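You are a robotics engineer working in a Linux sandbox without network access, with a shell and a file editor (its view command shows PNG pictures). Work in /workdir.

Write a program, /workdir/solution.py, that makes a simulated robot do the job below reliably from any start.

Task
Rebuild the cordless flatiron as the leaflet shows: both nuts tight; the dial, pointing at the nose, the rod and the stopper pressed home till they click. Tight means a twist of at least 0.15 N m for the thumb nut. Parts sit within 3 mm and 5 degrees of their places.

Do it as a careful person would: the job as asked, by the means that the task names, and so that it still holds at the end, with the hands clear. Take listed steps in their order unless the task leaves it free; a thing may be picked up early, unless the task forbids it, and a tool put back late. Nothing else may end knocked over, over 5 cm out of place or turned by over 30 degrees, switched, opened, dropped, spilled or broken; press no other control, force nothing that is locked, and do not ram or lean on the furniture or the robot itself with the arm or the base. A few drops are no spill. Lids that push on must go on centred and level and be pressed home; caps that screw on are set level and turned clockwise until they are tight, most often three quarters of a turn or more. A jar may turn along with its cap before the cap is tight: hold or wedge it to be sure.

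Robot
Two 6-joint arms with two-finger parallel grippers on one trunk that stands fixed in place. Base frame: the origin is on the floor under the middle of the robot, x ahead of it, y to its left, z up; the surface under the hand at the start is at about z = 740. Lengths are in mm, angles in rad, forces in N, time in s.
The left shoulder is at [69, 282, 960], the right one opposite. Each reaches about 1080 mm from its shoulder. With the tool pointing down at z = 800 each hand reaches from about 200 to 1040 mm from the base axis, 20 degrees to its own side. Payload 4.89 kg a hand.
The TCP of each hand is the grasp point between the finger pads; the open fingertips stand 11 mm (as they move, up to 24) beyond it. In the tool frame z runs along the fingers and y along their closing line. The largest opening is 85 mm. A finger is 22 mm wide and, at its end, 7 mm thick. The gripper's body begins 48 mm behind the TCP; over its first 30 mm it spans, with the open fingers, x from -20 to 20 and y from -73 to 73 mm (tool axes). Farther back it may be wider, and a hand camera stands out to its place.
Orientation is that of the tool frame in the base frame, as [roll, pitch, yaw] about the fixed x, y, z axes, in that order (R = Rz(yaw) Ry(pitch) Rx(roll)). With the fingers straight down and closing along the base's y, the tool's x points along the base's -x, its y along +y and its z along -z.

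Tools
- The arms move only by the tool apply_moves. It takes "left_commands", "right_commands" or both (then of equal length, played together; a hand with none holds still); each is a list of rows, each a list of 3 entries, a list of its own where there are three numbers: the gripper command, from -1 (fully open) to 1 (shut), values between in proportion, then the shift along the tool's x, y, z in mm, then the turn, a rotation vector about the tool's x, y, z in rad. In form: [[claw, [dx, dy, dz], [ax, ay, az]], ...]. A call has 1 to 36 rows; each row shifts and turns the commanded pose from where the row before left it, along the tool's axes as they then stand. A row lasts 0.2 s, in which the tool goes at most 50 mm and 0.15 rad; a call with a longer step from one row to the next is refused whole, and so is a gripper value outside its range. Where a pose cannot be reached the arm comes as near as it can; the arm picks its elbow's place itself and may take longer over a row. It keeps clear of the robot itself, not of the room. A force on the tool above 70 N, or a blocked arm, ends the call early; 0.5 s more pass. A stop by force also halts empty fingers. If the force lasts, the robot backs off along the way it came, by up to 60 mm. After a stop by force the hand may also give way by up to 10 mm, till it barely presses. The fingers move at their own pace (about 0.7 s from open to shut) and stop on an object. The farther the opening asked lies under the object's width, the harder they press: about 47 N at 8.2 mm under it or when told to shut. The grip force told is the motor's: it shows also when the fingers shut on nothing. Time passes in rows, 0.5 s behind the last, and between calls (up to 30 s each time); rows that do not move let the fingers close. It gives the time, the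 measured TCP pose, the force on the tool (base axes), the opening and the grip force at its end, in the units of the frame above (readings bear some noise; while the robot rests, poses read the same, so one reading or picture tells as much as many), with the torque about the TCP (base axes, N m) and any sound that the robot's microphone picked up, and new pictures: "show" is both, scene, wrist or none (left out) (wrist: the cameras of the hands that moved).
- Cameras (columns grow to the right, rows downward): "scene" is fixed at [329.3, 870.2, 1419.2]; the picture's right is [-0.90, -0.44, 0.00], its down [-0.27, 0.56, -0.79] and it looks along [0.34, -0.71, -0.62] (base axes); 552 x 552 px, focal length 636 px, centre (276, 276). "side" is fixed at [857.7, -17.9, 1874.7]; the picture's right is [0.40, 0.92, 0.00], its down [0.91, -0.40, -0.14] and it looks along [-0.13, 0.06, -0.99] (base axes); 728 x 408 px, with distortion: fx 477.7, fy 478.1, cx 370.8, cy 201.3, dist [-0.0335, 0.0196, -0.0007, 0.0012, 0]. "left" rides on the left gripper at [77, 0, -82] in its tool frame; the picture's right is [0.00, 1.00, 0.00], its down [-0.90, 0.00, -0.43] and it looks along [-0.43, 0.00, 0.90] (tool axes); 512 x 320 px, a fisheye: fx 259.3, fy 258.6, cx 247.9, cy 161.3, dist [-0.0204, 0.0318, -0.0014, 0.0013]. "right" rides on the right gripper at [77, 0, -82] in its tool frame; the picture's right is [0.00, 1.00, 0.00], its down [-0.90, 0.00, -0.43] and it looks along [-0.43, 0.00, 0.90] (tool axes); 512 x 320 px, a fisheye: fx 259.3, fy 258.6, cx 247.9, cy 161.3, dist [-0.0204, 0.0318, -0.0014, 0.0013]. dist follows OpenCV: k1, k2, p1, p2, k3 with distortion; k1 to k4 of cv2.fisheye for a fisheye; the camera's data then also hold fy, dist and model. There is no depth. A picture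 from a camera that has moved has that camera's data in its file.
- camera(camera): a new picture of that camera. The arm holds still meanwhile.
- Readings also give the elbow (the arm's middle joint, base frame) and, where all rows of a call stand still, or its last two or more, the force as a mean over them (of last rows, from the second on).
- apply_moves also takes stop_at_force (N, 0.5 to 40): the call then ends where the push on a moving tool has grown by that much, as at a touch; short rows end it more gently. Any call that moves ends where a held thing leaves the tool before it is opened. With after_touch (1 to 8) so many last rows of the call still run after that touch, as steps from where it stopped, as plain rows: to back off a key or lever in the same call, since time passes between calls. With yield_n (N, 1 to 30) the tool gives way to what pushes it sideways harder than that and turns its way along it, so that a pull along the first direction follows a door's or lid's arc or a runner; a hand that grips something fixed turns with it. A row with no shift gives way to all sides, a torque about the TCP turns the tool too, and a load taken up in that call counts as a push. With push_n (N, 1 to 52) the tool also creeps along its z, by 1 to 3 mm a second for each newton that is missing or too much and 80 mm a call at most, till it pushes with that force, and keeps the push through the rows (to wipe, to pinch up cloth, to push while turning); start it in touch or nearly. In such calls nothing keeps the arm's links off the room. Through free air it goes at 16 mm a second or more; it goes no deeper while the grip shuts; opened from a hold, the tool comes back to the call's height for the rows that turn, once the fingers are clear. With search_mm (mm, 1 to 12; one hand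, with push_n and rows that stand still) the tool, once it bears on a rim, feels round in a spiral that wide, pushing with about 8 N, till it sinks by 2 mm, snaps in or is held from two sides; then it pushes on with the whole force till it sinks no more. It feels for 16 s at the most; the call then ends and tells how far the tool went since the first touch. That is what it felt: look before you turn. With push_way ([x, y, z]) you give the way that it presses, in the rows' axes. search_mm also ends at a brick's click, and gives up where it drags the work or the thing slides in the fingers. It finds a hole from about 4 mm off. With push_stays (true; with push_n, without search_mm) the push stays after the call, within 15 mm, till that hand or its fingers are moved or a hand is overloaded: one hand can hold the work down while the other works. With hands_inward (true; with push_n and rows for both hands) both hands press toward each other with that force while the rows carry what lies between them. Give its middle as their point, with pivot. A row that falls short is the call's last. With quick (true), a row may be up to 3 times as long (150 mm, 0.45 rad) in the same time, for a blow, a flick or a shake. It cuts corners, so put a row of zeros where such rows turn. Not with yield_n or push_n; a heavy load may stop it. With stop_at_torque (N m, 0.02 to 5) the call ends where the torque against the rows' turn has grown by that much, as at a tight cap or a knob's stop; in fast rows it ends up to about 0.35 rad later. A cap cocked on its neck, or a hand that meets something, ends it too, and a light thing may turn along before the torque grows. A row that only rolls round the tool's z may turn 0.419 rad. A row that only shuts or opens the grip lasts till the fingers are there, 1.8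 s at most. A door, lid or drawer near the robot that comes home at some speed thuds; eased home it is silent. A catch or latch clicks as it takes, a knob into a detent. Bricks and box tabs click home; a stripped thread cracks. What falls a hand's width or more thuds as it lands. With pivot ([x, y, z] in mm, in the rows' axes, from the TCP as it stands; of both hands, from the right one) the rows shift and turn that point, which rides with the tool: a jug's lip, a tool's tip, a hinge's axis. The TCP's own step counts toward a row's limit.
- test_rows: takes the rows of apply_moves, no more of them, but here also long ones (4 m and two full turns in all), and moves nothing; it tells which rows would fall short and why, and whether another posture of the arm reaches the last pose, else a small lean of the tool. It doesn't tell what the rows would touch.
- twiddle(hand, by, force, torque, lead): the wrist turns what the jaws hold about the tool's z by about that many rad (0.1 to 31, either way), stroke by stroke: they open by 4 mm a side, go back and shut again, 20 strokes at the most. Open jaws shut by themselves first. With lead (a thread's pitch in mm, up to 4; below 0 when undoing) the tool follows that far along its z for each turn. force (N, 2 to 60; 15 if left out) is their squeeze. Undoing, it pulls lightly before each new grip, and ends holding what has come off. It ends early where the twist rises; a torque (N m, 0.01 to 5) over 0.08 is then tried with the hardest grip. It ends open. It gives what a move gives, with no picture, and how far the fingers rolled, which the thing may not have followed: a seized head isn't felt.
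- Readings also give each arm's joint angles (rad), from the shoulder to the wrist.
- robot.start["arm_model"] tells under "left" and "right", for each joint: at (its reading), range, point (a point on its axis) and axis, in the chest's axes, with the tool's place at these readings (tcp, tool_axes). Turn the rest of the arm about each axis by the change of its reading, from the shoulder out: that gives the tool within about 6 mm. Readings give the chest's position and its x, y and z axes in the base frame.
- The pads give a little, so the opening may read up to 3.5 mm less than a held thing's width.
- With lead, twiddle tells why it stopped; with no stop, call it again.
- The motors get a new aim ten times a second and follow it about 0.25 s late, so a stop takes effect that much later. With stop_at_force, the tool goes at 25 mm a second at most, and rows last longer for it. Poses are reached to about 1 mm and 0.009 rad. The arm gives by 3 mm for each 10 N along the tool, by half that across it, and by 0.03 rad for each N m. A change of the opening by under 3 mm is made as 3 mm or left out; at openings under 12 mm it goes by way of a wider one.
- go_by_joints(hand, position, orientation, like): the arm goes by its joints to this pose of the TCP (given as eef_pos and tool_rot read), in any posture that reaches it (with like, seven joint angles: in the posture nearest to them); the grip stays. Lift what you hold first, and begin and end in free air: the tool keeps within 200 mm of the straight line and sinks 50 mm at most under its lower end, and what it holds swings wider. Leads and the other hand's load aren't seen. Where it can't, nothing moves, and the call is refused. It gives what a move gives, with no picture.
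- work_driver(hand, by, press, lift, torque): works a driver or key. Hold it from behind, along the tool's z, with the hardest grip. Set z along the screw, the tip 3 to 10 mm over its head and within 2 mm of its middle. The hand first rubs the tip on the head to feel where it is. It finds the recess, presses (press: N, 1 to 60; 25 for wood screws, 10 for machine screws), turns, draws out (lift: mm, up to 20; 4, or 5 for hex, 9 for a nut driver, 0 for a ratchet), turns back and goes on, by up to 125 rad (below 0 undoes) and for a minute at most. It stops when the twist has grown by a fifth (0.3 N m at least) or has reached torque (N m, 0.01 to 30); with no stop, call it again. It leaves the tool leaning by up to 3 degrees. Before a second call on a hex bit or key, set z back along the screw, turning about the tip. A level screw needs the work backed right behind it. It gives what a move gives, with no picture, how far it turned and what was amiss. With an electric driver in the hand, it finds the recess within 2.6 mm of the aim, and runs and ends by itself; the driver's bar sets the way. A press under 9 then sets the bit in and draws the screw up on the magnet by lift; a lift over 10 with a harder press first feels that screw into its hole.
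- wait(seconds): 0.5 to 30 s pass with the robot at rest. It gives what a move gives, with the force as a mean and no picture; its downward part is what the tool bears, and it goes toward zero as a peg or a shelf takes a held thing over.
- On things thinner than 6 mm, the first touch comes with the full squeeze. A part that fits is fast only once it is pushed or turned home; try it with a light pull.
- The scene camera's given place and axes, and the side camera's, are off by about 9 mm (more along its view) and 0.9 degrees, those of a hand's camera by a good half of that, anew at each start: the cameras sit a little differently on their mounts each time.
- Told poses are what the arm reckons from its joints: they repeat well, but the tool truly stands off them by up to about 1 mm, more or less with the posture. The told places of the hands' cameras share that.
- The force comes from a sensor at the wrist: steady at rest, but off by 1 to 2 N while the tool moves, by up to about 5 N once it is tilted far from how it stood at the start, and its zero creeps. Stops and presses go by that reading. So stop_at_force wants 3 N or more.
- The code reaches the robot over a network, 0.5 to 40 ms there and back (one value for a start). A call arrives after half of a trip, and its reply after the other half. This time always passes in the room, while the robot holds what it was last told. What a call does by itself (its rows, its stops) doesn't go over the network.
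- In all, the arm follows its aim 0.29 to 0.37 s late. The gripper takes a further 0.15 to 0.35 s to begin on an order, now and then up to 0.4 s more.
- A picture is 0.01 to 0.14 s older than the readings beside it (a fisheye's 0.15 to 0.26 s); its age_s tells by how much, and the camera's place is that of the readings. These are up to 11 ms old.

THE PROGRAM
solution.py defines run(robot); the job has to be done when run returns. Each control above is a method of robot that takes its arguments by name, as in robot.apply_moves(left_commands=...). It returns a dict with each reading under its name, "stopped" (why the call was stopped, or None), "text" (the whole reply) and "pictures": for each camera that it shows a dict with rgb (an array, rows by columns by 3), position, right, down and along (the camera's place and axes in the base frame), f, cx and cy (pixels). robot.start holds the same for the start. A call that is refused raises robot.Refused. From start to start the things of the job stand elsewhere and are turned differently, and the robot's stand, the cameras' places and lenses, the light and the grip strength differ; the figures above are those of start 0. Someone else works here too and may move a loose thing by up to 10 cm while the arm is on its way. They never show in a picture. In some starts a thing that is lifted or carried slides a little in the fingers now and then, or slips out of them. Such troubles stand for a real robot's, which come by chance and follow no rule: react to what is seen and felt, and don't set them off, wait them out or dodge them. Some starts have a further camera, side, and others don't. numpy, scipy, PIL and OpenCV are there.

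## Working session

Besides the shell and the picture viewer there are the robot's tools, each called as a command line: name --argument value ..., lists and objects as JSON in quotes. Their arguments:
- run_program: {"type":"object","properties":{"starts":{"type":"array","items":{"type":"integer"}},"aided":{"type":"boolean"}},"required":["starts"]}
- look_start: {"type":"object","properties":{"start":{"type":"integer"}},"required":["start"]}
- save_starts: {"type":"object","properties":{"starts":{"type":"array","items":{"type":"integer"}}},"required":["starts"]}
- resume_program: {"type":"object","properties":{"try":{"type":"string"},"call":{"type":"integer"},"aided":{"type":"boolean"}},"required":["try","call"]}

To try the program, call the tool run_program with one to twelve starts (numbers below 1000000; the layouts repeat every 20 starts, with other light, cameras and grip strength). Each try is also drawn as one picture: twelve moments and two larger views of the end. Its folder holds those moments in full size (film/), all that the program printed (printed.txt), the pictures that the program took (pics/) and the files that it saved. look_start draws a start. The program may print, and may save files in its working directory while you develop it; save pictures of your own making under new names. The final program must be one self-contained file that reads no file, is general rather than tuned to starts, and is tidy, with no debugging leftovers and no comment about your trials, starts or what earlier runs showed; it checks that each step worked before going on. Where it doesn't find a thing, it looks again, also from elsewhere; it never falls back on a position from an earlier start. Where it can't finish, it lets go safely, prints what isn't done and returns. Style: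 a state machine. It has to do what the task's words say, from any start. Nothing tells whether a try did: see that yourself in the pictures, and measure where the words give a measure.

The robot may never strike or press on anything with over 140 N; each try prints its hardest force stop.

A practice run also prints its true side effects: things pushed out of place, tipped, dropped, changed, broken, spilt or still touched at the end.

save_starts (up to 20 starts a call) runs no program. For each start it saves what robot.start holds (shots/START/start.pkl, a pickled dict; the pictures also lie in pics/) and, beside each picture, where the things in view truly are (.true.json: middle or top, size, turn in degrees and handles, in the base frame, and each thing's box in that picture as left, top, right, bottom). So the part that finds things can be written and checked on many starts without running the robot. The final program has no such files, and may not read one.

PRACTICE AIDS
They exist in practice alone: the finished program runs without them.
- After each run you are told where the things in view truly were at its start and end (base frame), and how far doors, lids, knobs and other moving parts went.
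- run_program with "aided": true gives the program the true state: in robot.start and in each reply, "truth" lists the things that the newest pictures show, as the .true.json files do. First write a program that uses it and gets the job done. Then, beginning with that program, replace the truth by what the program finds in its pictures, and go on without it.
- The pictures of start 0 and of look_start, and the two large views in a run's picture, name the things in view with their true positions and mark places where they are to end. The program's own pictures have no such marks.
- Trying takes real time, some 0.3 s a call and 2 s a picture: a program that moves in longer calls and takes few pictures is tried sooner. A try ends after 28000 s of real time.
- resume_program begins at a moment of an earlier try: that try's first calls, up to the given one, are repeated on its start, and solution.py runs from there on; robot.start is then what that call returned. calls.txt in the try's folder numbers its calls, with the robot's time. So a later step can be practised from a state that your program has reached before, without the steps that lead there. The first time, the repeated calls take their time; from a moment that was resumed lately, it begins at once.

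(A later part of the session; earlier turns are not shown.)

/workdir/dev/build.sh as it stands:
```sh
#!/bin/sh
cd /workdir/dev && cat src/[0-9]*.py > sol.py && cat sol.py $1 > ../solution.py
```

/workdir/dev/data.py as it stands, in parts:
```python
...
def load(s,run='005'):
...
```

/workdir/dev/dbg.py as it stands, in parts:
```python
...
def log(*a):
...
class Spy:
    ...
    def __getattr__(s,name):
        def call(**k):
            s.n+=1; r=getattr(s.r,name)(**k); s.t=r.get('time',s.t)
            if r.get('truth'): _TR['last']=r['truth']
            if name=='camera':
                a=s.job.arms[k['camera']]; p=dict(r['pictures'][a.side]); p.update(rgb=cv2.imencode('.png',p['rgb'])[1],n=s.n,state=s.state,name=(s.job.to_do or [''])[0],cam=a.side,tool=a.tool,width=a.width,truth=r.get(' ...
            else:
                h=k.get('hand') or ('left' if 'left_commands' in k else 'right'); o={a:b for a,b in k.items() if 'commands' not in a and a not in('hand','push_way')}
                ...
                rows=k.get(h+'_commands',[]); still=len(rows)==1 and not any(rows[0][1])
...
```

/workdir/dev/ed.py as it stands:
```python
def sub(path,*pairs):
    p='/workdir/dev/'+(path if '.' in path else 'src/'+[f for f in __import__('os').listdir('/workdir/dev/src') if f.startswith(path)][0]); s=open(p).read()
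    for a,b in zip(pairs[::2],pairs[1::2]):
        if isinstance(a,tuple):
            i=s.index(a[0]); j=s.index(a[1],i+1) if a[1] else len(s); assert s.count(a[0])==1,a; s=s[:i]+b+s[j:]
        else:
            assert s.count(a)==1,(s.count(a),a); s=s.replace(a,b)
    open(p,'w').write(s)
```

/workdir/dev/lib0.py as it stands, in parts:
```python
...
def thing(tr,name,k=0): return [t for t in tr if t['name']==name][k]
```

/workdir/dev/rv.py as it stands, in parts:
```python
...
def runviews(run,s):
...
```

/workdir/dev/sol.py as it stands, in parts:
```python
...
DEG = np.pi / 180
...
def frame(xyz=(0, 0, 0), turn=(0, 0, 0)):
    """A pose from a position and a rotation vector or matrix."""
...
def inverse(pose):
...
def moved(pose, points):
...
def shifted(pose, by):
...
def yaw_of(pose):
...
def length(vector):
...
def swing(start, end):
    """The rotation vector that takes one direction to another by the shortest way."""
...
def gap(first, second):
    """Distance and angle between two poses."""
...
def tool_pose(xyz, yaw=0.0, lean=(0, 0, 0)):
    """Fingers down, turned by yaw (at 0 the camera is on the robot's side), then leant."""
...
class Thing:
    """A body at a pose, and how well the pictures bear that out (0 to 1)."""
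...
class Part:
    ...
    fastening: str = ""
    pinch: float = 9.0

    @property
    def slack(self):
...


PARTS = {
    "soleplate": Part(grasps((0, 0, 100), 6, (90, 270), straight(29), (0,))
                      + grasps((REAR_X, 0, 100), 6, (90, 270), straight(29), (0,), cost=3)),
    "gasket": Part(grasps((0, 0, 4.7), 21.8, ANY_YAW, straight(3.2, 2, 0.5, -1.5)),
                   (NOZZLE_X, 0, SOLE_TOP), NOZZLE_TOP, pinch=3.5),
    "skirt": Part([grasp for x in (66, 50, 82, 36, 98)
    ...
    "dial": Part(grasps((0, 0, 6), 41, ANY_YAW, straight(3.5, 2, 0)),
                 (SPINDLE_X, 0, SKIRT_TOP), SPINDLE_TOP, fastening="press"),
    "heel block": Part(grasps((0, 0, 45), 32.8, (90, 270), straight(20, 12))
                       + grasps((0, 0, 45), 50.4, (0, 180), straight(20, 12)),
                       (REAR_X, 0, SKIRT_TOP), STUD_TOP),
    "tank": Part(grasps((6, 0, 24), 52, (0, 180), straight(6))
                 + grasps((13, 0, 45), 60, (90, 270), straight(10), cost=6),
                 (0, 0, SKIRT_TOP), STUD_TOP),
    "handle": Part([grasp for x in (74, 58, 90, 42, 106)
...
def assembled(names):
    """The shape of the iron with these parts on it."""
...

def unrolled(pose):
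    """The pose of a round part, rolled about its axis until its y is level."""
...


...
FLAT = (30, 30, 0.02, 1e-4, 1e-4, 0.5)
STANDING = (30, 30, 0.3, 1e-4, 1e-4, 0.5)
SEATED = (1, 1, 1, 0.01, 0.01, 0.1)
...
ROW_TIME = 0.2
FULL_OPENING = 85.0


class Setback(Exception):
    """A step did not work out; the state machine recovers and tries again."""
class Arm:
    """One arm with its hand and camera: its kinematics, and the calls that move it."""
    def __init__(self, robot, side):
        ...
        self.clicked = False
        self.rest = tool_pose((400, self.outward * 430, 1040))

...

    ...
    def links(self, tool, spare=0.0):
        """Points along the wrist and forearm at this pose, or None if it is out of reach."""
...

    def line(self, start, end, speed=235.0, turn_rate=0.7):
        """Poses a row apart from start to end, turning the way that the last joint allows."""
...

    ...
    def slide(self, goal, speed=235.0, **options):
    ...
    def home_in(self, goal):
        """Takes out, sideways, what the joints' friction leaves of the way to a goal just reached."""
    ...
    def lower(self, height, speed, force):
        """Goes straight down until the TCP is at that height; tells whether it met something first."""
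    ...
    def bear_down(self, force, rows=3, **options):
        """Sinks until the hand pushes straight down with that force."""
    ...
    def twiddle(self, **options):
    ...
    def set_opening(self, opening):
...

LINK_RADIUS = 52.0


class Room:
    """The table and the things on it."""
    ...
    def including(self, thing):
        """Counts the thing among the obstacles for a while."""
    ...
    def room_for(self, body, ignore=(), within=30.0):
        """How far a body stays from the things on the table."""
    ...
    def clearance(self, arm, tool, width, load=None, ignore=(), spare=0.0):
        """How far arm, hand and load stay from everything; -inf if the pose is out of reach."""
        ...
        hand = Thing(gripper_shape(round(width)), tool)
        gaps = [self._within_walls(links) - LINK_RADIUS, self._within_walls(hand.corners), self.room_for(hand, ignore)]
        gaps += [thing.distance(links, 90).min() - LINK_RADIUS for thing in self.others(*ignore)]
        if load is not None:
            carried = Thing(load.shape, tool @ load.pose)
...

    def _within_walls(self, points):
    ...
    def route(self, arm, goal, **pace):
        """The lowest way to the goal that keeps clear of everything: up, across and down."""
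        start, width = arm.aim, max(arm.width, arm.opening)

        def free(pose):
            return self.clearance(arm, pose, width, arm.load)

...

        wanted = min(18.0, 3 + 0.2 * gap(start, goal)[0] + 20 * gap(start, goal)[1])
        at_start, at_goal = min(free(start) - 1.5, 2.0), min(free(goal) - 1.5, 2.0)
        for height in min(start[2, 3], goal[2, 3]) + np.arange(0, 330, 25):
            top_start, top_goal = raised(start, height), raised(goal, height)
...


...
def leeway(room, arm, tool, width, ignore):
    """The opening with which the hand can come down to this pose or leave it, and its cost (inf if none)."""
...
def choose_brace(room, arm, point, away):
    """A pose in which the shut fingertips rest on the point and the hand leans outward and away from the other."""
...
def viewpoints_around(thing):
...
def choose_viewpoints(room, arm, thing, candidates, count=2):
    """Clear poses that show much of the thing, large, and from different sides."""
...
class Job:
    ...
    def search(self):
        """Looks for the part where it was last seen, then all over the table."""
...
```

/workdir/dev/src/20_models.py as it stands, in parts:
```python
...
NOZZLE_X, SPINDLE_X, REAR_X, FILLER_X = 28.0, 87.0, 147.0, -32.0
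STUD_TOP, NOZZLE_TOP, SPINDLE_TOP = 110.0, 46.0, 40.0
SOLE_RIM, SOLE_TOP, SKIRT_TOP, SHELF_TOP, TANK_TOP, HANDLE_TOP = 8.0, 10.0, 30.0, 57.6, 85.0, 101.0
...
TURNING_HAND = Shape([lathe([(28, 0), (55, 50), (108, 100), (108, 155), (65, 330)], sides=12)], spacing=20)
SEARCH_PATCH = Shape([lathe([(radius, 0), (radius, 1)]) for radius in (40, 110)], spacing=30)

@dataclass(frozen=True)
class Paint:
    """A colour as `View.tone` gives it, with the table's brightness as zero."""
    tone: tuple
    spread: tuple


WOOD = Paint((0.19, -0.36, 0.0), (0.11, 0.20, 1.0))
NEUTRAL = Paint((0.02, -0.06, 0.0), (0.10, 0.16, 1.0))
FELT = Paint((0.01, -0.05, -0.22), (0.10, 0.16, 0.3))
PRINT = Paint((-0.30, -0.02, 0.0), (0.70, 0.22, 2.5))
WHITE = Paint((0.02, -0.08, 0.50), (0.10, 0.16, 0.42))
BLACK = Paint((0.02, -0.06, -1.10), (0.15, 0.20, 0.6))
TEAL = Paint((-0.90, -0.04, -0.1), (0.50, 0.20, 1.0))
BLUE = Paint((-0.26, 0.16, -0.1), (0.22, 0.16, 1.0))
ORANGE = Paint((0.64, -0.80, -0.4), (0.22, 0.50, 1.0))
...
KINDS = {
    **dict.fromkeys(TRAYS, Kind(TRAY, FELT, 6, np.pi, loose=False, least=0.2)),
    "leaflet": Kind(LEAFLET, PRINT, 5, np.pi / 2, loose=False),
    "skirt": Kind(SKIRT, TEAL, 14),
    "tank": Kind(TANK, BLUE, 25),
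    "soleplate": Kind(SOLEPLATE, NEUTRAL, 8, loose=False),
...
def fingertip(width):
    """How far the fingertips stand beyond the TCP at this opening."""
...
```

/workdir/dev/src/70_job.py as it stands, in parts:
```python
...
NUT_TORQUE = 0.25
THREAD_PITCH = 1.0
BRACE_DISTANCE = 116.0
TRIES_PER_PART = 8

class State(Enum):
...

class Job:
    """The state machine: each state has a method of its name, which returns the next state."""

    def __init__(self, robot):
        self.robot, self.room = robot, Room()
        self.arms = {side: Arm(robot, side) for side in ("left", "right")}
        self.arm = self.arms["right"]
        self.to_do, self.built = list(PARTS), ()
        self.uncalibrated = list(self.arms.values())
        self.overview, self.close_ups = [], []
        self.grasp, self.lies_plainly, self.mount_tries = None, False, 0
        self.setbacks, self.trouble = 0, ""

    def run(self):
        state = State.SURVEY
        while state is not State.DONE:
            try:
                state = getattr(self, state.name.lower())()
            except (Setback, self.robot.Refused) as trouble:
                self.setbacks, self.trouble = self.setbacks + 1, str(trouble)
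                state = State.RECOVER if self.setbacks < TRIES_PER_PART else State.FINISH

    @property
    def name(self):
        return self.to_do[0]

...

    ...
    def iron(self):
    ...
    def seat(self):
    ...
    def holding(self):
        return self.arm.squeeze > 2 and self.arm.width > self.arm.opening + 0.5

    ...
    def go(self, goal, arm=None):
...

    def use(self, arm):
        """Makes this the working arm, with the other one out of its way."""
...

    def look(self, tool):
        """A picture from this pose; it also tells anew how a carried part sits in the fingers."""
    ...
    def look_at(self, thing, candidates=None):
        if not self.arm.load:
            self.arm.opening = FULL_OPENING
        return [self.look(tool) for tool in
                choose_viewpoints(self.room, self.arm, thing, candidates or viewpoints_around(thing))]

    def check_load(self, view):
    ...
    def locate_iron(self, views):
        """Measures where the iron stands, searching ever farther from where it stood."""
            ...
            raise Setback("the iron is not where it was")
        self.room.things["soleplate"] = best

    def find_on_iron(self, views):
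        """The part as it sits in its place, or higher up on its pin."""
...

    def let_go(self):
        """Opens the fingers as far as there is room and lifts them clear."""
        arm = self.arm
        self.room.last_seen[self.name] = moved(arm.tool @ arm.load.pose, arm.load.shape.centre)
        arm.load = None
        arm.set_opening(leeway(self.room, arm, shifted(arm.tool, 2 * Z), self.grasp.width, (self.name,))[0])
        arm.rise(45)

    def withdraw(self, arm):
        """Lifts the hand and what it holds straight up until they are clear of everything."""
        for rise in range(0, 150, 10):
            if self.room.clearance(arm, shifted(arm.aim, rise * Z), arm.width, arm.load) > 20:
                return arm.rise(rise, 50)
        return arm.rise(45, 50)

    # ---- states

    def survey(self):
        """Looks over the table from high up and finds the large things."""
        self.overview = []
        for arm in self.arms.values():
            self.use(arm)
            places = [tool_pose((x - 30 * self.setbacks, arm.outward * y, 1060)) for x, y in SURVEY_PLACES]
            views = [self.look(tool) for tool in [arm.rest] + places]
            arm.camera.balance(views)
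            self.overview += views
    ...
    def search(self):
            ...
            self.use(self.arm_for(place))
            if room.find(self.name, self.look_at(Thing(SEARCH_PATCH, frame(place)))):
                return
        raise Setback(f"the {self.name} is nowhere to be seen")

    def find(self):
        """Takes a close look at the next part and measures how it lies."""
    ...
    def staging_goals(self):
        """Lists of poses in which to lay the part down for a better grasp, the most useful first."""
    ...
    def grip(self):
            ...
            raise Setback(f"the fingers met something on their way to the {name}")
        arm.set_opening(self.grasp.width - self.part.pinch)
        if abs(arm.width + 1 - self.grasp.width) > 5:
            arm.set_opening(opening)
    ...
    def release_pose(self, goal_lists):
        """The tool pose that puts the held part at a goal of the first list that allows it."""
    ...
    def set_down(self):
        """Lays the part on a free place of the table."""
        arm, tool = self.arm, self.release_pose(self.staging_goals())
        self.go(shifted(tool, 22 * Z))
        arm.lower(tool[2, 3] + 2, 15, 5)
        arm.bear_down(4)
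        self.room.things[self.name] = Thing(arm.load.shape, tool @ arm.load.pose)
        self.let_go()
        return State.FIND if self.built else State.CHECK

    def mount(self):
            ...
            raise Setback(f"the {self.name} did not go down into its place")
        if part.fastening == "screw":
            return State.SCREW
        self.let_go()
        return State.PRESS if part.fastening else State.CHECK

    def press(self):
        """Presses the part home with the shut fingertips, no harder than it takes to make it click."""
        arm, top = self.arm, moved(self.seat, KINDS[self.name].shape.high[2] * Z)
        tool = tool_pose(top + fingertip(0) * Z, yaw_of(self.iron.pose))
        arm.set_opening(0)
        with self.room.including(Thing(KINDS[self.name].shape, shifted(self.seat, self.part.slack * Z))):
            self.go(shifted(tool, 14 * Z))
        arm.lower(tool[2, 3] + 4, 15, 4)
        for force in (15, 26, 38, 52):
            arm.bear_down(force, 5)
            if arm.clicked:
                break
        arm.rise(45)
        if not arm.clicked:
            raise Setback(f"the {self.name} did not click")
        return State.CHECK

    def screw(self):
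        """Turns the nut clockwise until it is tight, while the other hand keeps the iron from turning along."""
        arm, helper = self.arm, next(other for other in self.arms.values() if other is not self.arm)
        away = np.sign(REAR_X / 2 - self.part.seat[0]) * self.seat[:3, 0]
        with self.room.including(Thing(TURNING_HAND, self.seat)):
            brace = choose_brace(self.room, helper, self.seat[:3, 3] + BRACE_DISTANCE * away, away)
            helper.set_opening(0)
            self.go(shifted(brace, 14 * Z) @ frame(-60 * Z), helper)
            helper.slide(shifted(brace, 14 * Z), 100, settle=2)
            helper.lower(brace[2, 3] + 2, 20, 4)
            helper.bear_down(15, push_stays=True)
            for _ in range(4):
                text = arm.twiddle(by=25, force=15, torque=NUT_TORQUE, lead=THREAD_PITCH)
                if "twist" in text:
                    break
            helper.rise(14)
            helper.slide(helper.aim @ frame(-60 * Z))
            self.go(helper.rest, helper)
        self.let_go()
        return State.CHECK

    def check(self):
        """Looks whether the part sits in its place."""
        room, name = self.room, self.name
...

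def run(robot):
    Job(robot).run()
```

```bash
cd /workdir/dev; export OMP_NUM_THREADS=1 OPENBLAS_NUM_THREADS=1; cat > /tmp/e.py <<'E'
import sys; sys.path.insert(0,'/workdir/dev')
from ed import sub
sub('40','''tool_pose((400, self.outward * 430, 1040))''','''tool_pose((370, self.outward * 345, 1040))
        self.partner = None''',
'''    def line(self''','''    def room_to_partner(self, tool):
        """How far this arm, at that pose, stays from the other one."""
        mine, theirs = (np.concatenate([points for points in (moved(pose, HAND_BULK), arm.links(pose)) if points is not None])
                        for arm, pose in ((self, tool), (self.partner, self.partner.aim)))
        return length(mine[:, None] - theirs).min() - 2 * LINK_RADIUS

    def line(self''','FULL_OPENING = 85.0\n','FULL_OPENING = 85.0\nLINK_RADIUS = 52.0\nHAND_BULK = ((0, 30, -70), (0, -30, -70), (60, 0, -105), (0, 0, -150))\n')
sub('50','LINK_RADIUS = 52.0\n\n\n','',
'''        gaps = [self._within_walls(links) - LINK_RADIUS, self._within_walls(hand.corners), self.room_for(hand, ignore)]
''','''        gaps = [self._within_walls(links) - LINK_RADIUS, self._within_walls(hand.corners),
                self.room_for(hand, ignore), arm.room_to_partner(tool)]
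''',
'''        wanted = min(18.0, 3 + 0.2''','''        ample = min(18.0, 3 + 0.2''',
'''        for height in min(start[2, 3], goal[2, 3]) + np.arange(0, 330, 25):''','''        for wanted, height in itertools.product((ample, 3), min(start[2, 3], goal[2, 3]) + np.arange(0, 330, 25)):''',
'start, width = arm.aim, max(arm.width, arm.opening)','start = arm.aim','self.clearance(arm, pose, width, arm.load)','self.clearance(arm, pose, arm.width, arm.load)')
sub('60','max(arm.width, arm.opening)','arm.width')
sub('30','STANDING = (30, 30, 0.3,','STANDING = (30, 30, 1,')
sub('70',
('''    def __init__(self, robot):''','''    @property
    def name'''),'''    def __init__(self, robot):
        self.robot, self.room = robot, Room()
        self.arms = left, right = Arm(robot, "left"), Arm(robot, "right")
        left.partner, right.partner = right, left
        self.arm, self.uncalibrated = right, list(self.arms)
        self.to_do, self.built = list(PARTS), ()
        self.overview, self.step = [], Step()

    def run(self):
        state = State.SURVEY
        while state is not State.DONE:
            if self.step.tries >= TRIES_PER_PART:
                state = State.FINISH
            try:
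                state = getattr(self, state.name.lower())()
            except (Setback, self.robot.Refused) as trouble:
                self.step.tries, self.step.trouble = self.step.tries + 1, str(trouble)
                self.step.failed, state = state, State.RECOVER

''',
'''class Job:''','''@dataclass
class Step:
    """What is known of the work on the present part."""
    close_ups: list = ()
    lies_plainly: bool = False
    grasp: Grasp = None
    mounts: int = 0
    on_iron: bool = False
    fast: bool = False
    tries: int = 0
    failed: State = None
    trouble: str = "no grasp served"


class Job:''',
('''    def use(self, arm):''','''    def look(self'''),'''    def park(self, arm):
        if gap(arm.tool, arm.rest)[0] > 10:
            self.go(arm.rest, arm)

    def use(self, arm):
        """Makes this the working arm, with the other one out of its way."""
        self.park(arm.partner)
        self.arm = arm

    def arm_for(self, point):
        left, right = self.arms
        return left if point[1] > 150 else right

''',
'''        if not self.arm.load:
            self.arm.opening = FULL_OPENING
''','',
'''        self.room.things["soleplate"] = best
''','''        iron.pose, iron.score = shifted(best.pose, (self.room.table - best.pose[2, 3]) * Z), best.score
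''',
('''    def let_go(self):''','''    # ---- states'''),'''    def let_go(self):
        """Opens the fingers as far as there is room and lifts them clear of the part."""
        arm, room, name = self.arm, self.room, self.name
        thing, arm.load = Thing(arm.load.shape, arm.tool @ arm.load.pose), None
        room.things[name], room.last_seen[name] = thing, thing.centre
        self.step.on_iron = bool(self.built) and length((thing.pose - self.seat)[:2, 3]) < 25
        arm.set_opening(leeway(room, arm, shifted(arm.tool, 2 * Z), self.step.grasp.width, (name,))[0])
        self.withdraw(arm)

    def withdraw(self, arm):
        """Lifts the hand and what it holds straight up until they are clear of everything; an empty hand then opens."""
        widths = [arm.width] if arm.load else [arm.width, FULL_OPENING]
        rise = next((rise for rise in range(0, 150, 10) if all(
            self.room.clearance(arm, shifted(arm.aim, rise * Z), width, arm.load) > 18 for width in widths)), 45)
        stopped = rise and arm.rise(rise)
        if not arm.load and arm.opening < FULL_OPENING:
            arm.set_opening(FULL_OPENING)
        return stopped

    def put_down_here(self):
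        self.arm.lower(self.room.table + 20, 25, 4)
        self.arm.bear_down(3)
        self.let_go()

''',
'for arm in self.arms.values():\n            self.use(arm)','for arm in self.arms:\n            self.use(arm)','30 * self.setbacks','30 * self.step.tries',
'''        self.uncalibrated = list(self.arms.values())
        return''','''        self.uncalibrated = list(self.arms)
        return''',
'''            if room.find(self.name, self.look_at(Thing(SEARCH_PATCH, frame(place)))):
                return
''','''            patch = Thing(SEARCH_PATCH, frame(place))
            views = [self.look(tool) for tool in choose_viewpoints(room, self.arm, patch, viewpoints_around(patch))]
            if views and room.find(self.name, views):
                return
''',
'''        return [self.look(tool) for tool in
                choose_viewpoints(self.room, self.arm, thing, candidates or viewpoints_around(thing))]
''','''        tools = choose_viewpoints(self.room, self.arm, thing, candidates or viewpoints_around(thing))
        if not tools:
            raise Setback("there is no clear place to look from")
        return [self.look(tool) for tool in tools]
''',
'''        arm.set_opening(self.grasp.width - self.part.pinch)
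        if abs(arm.width + 1 - self.grasp.width) > 5:''','''        if arm.set_opening(self.grasp.width - self.part.pinch) or abs(arm.width + 1 - self.grasp.width) > 5:''',
'''        if part.fastening == "screw":
            return State.SCREW
        self.let_go()
        return State.PRESS if part.fastening else State.CHECK
''','''        self.let_go()
        return State.CHECK
''',
'''        self.room.things[self.name] = Thing(arm.load.shape, tool @ arm.load.pose)
''','',
('''    def press(self):''','''def run(robot)'''),'''    def press(self):
        """Presses the part home with the shut fingertips, no harder than it takes to make it click."""
        arm, top = self.arm, moved(self.seat, KINDS[self.name].shape.high[2] * Z)
        tool = tool_pose(top + fingertip(0) * Z, yaw_of(self.iron.pose))
        arm.set_opening(0)
        self.go(shifted(tool, 14 * Z))
        arm.lower(tool[2, 3] + 4, 15, 4)
        for force in (15, 26, 38, 52):
            arm.bear_down(force, 5)
            if arm.clicked:
                break
        self.step.fast = arm.clicked
        self.withdraw(arm)
        if not self.step.fast:
            raise Setback(f"the {self.name} did not click")
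        return State.CHECK

    def screw(self):
        """Turns the nut clockwise until it is tight, while the other hand keeps the iron from turning along."""
        arm, helper, width = self.arm, self.arm.partner, self.step.grasp.width
        tool = tool_pose(self.seat[:3, 3] + (fingertip(width) + 4) * Z, yaw_of(self.iron.pose))
        self.go(shifted(tool, 30 * Z))
        arm.set_opening(width + 12)
        arm.home_in(tool)
        away = np.sign(REAR_X / 2 - self.part.seat[0]) * self.seat[:3, 0]
        with self.room.including(Thing(TURNING_HAND, self.seat)):
            brace = shifted(choose_brace(self.room, helper, self.seat[:3, 3] + BRACE_DISTANCE * away, away), 14 * Z)
            self.go(brace @ frame(-60 * Z), helper)
            if helper.slide(brace, 100, settle=2) or helper.lower(brace[2, 3] - 11, 20, 5):
                raise Setback("the steadying hand met something")
            helper.bear_down(15, push_stays=True)
            for _ in range(6):
                if arm.lower(tool[2, 3], 25, 6):
                    raise Setback(f"the fingers did not get around the {self.name}")
                report = arm.twiddle(by=25, force=15, torque=NUT_TORQUE, lead=THREAD_PITCH)
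                self.step.fast = "rose to the torque asked for" in report
                if "stopped" in report:
                    break
            helper.rise(14)
            helper.slide(brace @ frame(-60 * Z))
            self.park(helper)
        helper.set_opening(FULL_OPENING)
        self.withdraw(arm)
        if not self.step.fast:
            raise Setback(f"the {self.name} did not get tight")
        return State.CHECK

    def check(self):
        """Looks whether the part sits in its place, and sends it on to be made fast or to be set on anew."""
        room, name, step, part = self.room, self.name, self.step, self.part
        if self.built:
            room.things[name] = Thing(KINDS[name].shape, self.seat)
            step.close_ups = self.look_at(room.things[name])
            self.locate_iron(step.close_ups)
            seen = room.things[name] = self.find_on_iron(step.close_ups)
            aside, above, askew = misplacement(name, seen.pose, self.seat)
            if seen.score < 0.4 or aside > 6:
                step.on_iron = step.fast
                del room.things[name]
                raise Setback(f"the {name} does not show on the iron")
            if step.fast and (above > 3 or askew > 5 * DEG):
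                raise Setback(f"the {name} is fast, but not in its place")
            if not step.fast and (above > part.slack + 0.5 or askew > part.play):
                step.tries, step.lies_plainly = step.tries + 1, True
                return State.GRIP
            if part.fastening and not step.fast:
                return State[part.fastening.upper()]
            del room.things[name]
        elif not room.find(name, self.look_at(self.iron), self.iron.centre):
            raise Setback("the soleplate is not where it was put")
        self.built += (self.to_do.pop(0),)
        self.iron.shape, self.step = assembled(self.built), Step()
        return State.FIND if self.to_do else State.FINISH

    def recover(self):
        """Gets the hands out of whatever went wrong and picks the state from which to go on."""
        arm, step = self.arm, self.step
        if arm.load and not self.holding:
            self.let_go()
            del self.room.things[self.name]
        elif arm.load and step.failed is State.SET_DOWN:
            self.put_down_here()
        self.withdraw(arm.partner)
        self.withdraw(arm)
        if self.uncalibrated:
            return State.SURVEY
        self.park(arm.partner)
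        if arm.load:
            return State.MOUNT if step.mounts == 1 else State.SET_DOWN
        return State.CHECK if step.on_iron else State.FIND

    def finish(self):
        """Lays down what is still held, takes the hands clear and tells what, if anything, is left undone."""
        for lay_down in (self.set_down, self.put_down_here):
            with suppress(Setback, self.robot.Refused):
                if self.arm.load:
                    lay_down()
        for arm in self.arms:
            with suppress(Setback, self.robot.Refused):
                self.withdraw(arm)
                self.park(arm)
        if self.to_do:
            print(f"Not done: {', '.join(self.to_do)} ({self.step.trouble}).")
        else:
            print("The iron is rebuilt: both nuts are tight; the dial, the stopper and the rod have clicked.")
        return State.DONE


''')
import re
p='/workdir/dev/src/70_job.py'; s=open(p).read()
s=s.replace('self.grasp','self.step.grasp').replace('self.close_ups','self.step.close_ups').replace('self.lies_plainly','self.step.lies_plainly').replace('self.mount_tries','self.step.mounts').replace('TRIES_PER_PART = 8','TRIES_PER_PART = 12')
s=s.replace('''        arm, tool = self.arm, self.release_pose(self.staging_goals())
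''','''        arm, tool = self.arm, self.release_pose(self.staging_goals())
        self.step.tries += 1
''')
open(p,'w').write(s)
sub('25','''    pinch: float = 9.0
''','''    pinch: float = 9.0
    play: float = 12 * DEG
''','''(SPINDLE_X, 0, SKIRT_TOP), SPINDLE_TOP, fastening="press"''','''(SPINDLE_X, 0, SKIRT_TOP), SPINDLE_TOP, fastening="press", play=3 * DEG''',
'(REAR_X, 0, SKIRT_TOP), STUD_TOP','(REAR_X, 0, SKIRT_TOP), STUD_TOP, play=4 * DEG','(0, 0, SKIRT_TOP), STUD_TOP','(0, 0, SKIRT_TOP), STUD_TOP, play=4 * DEG',
'''def unrolled(''','''def misplacement(name, pose, seat):
    """How far a part is beside its seat, above it, and turned out of it (for a round part: tilted)."""
    offset = inverse(seat) @ pose
    askew = abs(yaw_of(offset)) if KINDS[name].period else length(swing(Z, offset[:3, 2]))
    return length(offset[:2, 3]), moved(offset, KINDS[name].shape.centre * (1, 1, 0))[2], askew


def unrolled(''')
p='/workdir/dev/dbg.py'; s=open(p).read()
s=s.replace('j.grasp','j.step.grasp').replace("s.job.arms[k['camera']]","s.job.arms[k['camera']=='right']")
open(p,'w').write(s)
E
python3 /tmp/e.py; sh build.sh dbg.py; cat > t12.py <<'E'
# check(): scores with the part present (check views) and absent (the previous part's check views)
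from rv import *
import time
class R: start=pickle.load(open('/workdir/shots/7/start.pkl','rb')); Refused=KeyError
for a in sys.argv[1:]:
    run,s=a.split(':'); V=runviews(run,s); j=Job(R); names=list(PARTS); print(a)
    for i,nm in enumerate(names[1:],1):
        out=''
        for which in (nm,names[i-1]):
            vs=[v for v in V.values() if v.p['name']==which and v.p['state']=='check'][-2:]
            j.room.things={n:t for n,t in vs[0].things.items() if n not in('passing',nm,which) or n=='soleplate'}; j.to_do=[nm]; j.iron.shape=assembled(tuple(names[:i])); j.iron.pose[2,3]=740
            j.room.things[nm]=Thing(KINDS[nm].shape,j.seat); t=time.time(); j.locate_iron(vs); s_=j.find_on_iron(vs); m=misplacement(nm,s_.pose,j.seat)
            out+=f' | iron {j.iron.score:.2f} part {s_.score:.2f} {m[0]:.1f} {m[1]:5.1f} {m[2]/DEG:4.1f} {time.time()-t:.1f}s'
        print(f'{nm:11}',out)
E
python3 t12.py 8:2 8:10 8:16
```

```text
8:2
gasket       | iron 0.60 part 0.86 0.4   0.4  0.3 0.1s | iron 0.75 part 0.22 0.3  -0.4  0.0 0.1s
skirt        | iron 0.62 part 0.75 1.0  -0.8  0.2 0.1s | iron 0.44 part 0.37 0.3  -3.7  0.3 1.8s
dial         | iron 0.68 part 0.70 0.8   1.2  0.7 0.1s | iron 0.71 part 0.13 2.0   3.6  9.6 0.2s
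heel block   | iron 0.66 part 0.82 0.5   0.2  1.0 0.1s | iron 0.69 part 0.28 6.2  75.4  6.8 0.3s
tank         | iron 0.67 part 0.68 0.6  -0.5  0.0 0.1s | iron 0.67 part 0.23 0.8  -0.2  1.8 0.4s
handle       | iron 0.64 part 0.77 0.4  -0.9  0.2 0.1s | iron 0.62 part 0.12 1.9   0.1  1.6 0.3s
front nut    | iron 0.63 part 0.76 0.1   3.7  0.7 0.5s | iron 0.68 part 0.26 2.6   1.8  0.4 0.2s
rear nut     | iron 0.64 part 0.67 0.9  -0.3  0.5 0.2s | iron 0.64 part 0.27 3.4   9.0  4.6 0.2s
stopper      | iron 0.59 part 0.72 0.3  -1.3  0.6 0.5s | iron 0.62 part 0.00 0.0   0.0  0.0 0.2s
rod          | iron 0.62 part 0.73 0.2  -0.7  0.5 0.2s | iron 0.60 part 0.21 11.6   0.2  8.4 0.2s
8:10
gasket       | iron 0.68 part 0.88 0.7   0.0  0.2 0.0s | iron 0.75 part 0.22 0.7  -0.5  0.0 0.1s
skirt        | iron 0.67 part 0.76 0.4  -0.1  0.2 0.1s | iron 0.62 part 0.39 0.7  -3.1  0.3 0.6s
dial         | iron 0.70 part 0.75 0.9   1.2  0.2 0.1s | iron 0.74 part 0.11 2.1  -0.2  1.7 0.1s
heel block   | iron 0.62 part 0.80 0.4   0.2  0.7 0.1s | iron 0.70 part 0.15 0.8   2.7  5.0 0.4s
tank         | iron 0.67 part 0.72 0.2   0.6  0.2 0.1s | iron 0.64 part 0.18 0.8  -1.5  0.4 0.4s
handle       | iron 0.68 part 0.88 0.2  -0.9  0.2 0.1s | iron 0.67 part 0.13 2.2   0.8  0.4 0.2s
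front nut    | iron 0.66 part 0.86 0.3  -1.3  0.4 0.1s | iron 0.74 part 0.22 2.7   1.8  0.1 0.1s
rear nut     | iron 0.66 part 0.83 0.5  -1.4  0.5 0.1s | iron 0.66 part 0.13 0.7  -0.2  0.0 0.1s
stopper      | iron 0.62 part 0.73 0.2  -1.9  0.1 0.4s | iron 0.66 part 0.34 1.8  -1.4  0.0 0.2s
rod          | iron 0.66 part 0.68 0.2  -1.5  0.7 0.1s | iron 0.63 part 0.26 39.0  18.3 53.4 0.2s
8:16
gasket       | iron 0.70 part 0.87 0.4  -0.2  0.1 0.0s | iron 0.75 part 0.18 1.0  -0.4  0.0 0.1s
skirt        | iron 0.69 part 0.75 0.8  -1.0  0.2 0.1s | iron 0.65 part 0.40 0.4  -3.6  0.0 0.6s
dial         | iron 0.68 part 0.79 0.6   0.2  0.1 0.1s | iron 0.71 part 0.17 3.7  -2.3 15.2 0.2s
heel block   | iron 0.63 part 0.79 0.8  -0.5  1.4 0.1s | iron 0.67 part 0.09 0.7   0.4  3.0 0.4s
tank         | iron 0.68 part 0.68 0.8  -0.5  0.1 0.1s | iron 0.65 part 0.18 1.3  -0.2  0.8 0.5s
handle       | iron 0.70 part 0.91 0.5  -0.8  0.2 0.1s | iron 0.64 part 0.14 2.0  -1.5  1.2 0.2s
front nut    | iron 0.66 part 0.82 0.6   3.5  0.4 0.1s | iron 0.75 part 0.23 1.5  -2.3  0.1 0.2s
rear nut     | iron 0.66 part 0.81 0.6  -0.5  0.7 0.1s | iron 0.64 part 0.09 2.6   2.3  0.1 0.2s
stopper      | iron 0.62 part 0.88 0.2  -1.5  0.1 0.4s | iron 0.66 part 0.25 1.9  -1.1  0.0 0.2s
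rod          | iron 0.71 part 0.81 0.9  -0.6  0.5 0.2s | iron 0.65 part 0.25 16.4  12.6 25.1 0.2s
```

```bash
cd /workdir/dev; export OMP_NUM_THREADS=1 OPENBLAS_NUM_THREADS=1; cat > /tmp/e.py <<'E'
import sys; sys.path.insert(0,'/workdir/dev')
from ed import sub
sub('70','seen.score < 0.4 or','seen.score < 0.45 or',
('''            self.go(brace @ frame(-60 * Z), helper)''','''            for _ in range(6)'''),'''            helper.set_opening(0)
            self.go(brace @ frame(-60 * Z), helper)
            helper.slide(brace, 100, settle=2)
            helper.lower(brace[2, 3] - 11, 20, 5)
            if helper.bear_down(15, push_stays=True) or abs(helper.tool[2, 3] + 15 - brace[2, 3]) > 6:
                raise Setback("the steadying hand did not come to rest on the handle")
''')
sub('60','''    if not chosen:
        raise Setback("no clear place to look from")
''','')
E
python3 /tmp/e.py; sh build.sh dbg.py; python3 -m pyflakes sol.py 2>&1 | head; cat > sm.py <<'E'
# short summary of a run's logs
import sys,glob,re
for d in sorted(glob.glob(f'/workdir/runs/{int(sys.argv[1]):03d}_*'),key=lambda d:int(d.split('start')[1])):
    L=open(d+'/log.txt').read().split('\n'); st=''; out=[]; iron=None; tw=[]
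    for l in L:
        if l.startswith('['): st=l; tag=re.sub(r' t=.*cpu=\d+','',l)
        elif 'SETBACK' in l: out.append(tag+': '+re.sub(r'stopped in row \d+ \(\w+ hand\): |; the commanded.*','',l.split(None,2)[2])[:110])
        elif 'search_mm' in l: out.append(tag+': search '+(re.search(r'touch: (\[.*?\])',l) or [0,''])[1])
        elif 'plan SET_DOWN' in l and 'soleplate' not in st: out.append(tag+': stage '+l.split()[3])
        elif 'thud' in l or 'crack' in l or 'Error' in l: out.append(tag+': '+l[l.find('heard'):][:20] if 'heard' in l else l)
        elif "'by'" in l: tw.append(re.search(r'rolled: (\S+)',l)[1][:4]+('T' if 'asked for' in l else '!' if 'stopped' in l else ''))
        elif l.startswith('  iron'):
            import numpy as np; p=np.array(re.search(r'\[(.*?)\]',l)[1].split(),float)
            if iron is not None and np.abs(p-iron).max()>4: out.append(tag+f': iron moved {(p-iron).round()[:2]}')
            iron=p
    print('==',d.split('_')[1],st,'twiddle',' '.join(tw)); prev=None
    for o in out[:int(sys.argv[2]) if len(sys.argv)>2 else 9]: print('  ',o)
E
python3 sm.py 8 | head -12
```

```text
python3.13: No module named pyflakes
== start2 [496] t=1034 cpu=42 FINISH  r twiddle 13.2 0.48! 0.0! 0.0! 18.3 15.7 4.01T
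   [75] GRIP gasket r: the gasket did not come up
   [169] MOUNT dial r: search [-0.7, 0.2, -5.3]
   [322] CHECK front nut r: iron moved [ -0. -12.]
   [370] GRIP stopper r: stage -90
   [389] GRIP stopper r: stage -90
   [418] MOUNT stopper r: search [0.2, 0.3, -6.3]
   [436] CHECK stopper r: iron moved [19.  1.]
   [444] GRIP rod r: stage -90
== start7 [48] t=68 cpu=15 FINISH soleplate r twiddle 
   [34] CALIBRATE soleplate r: no clear way for the right arm
   [36] SURVEY soleplate r: no clear way for the right arm
```

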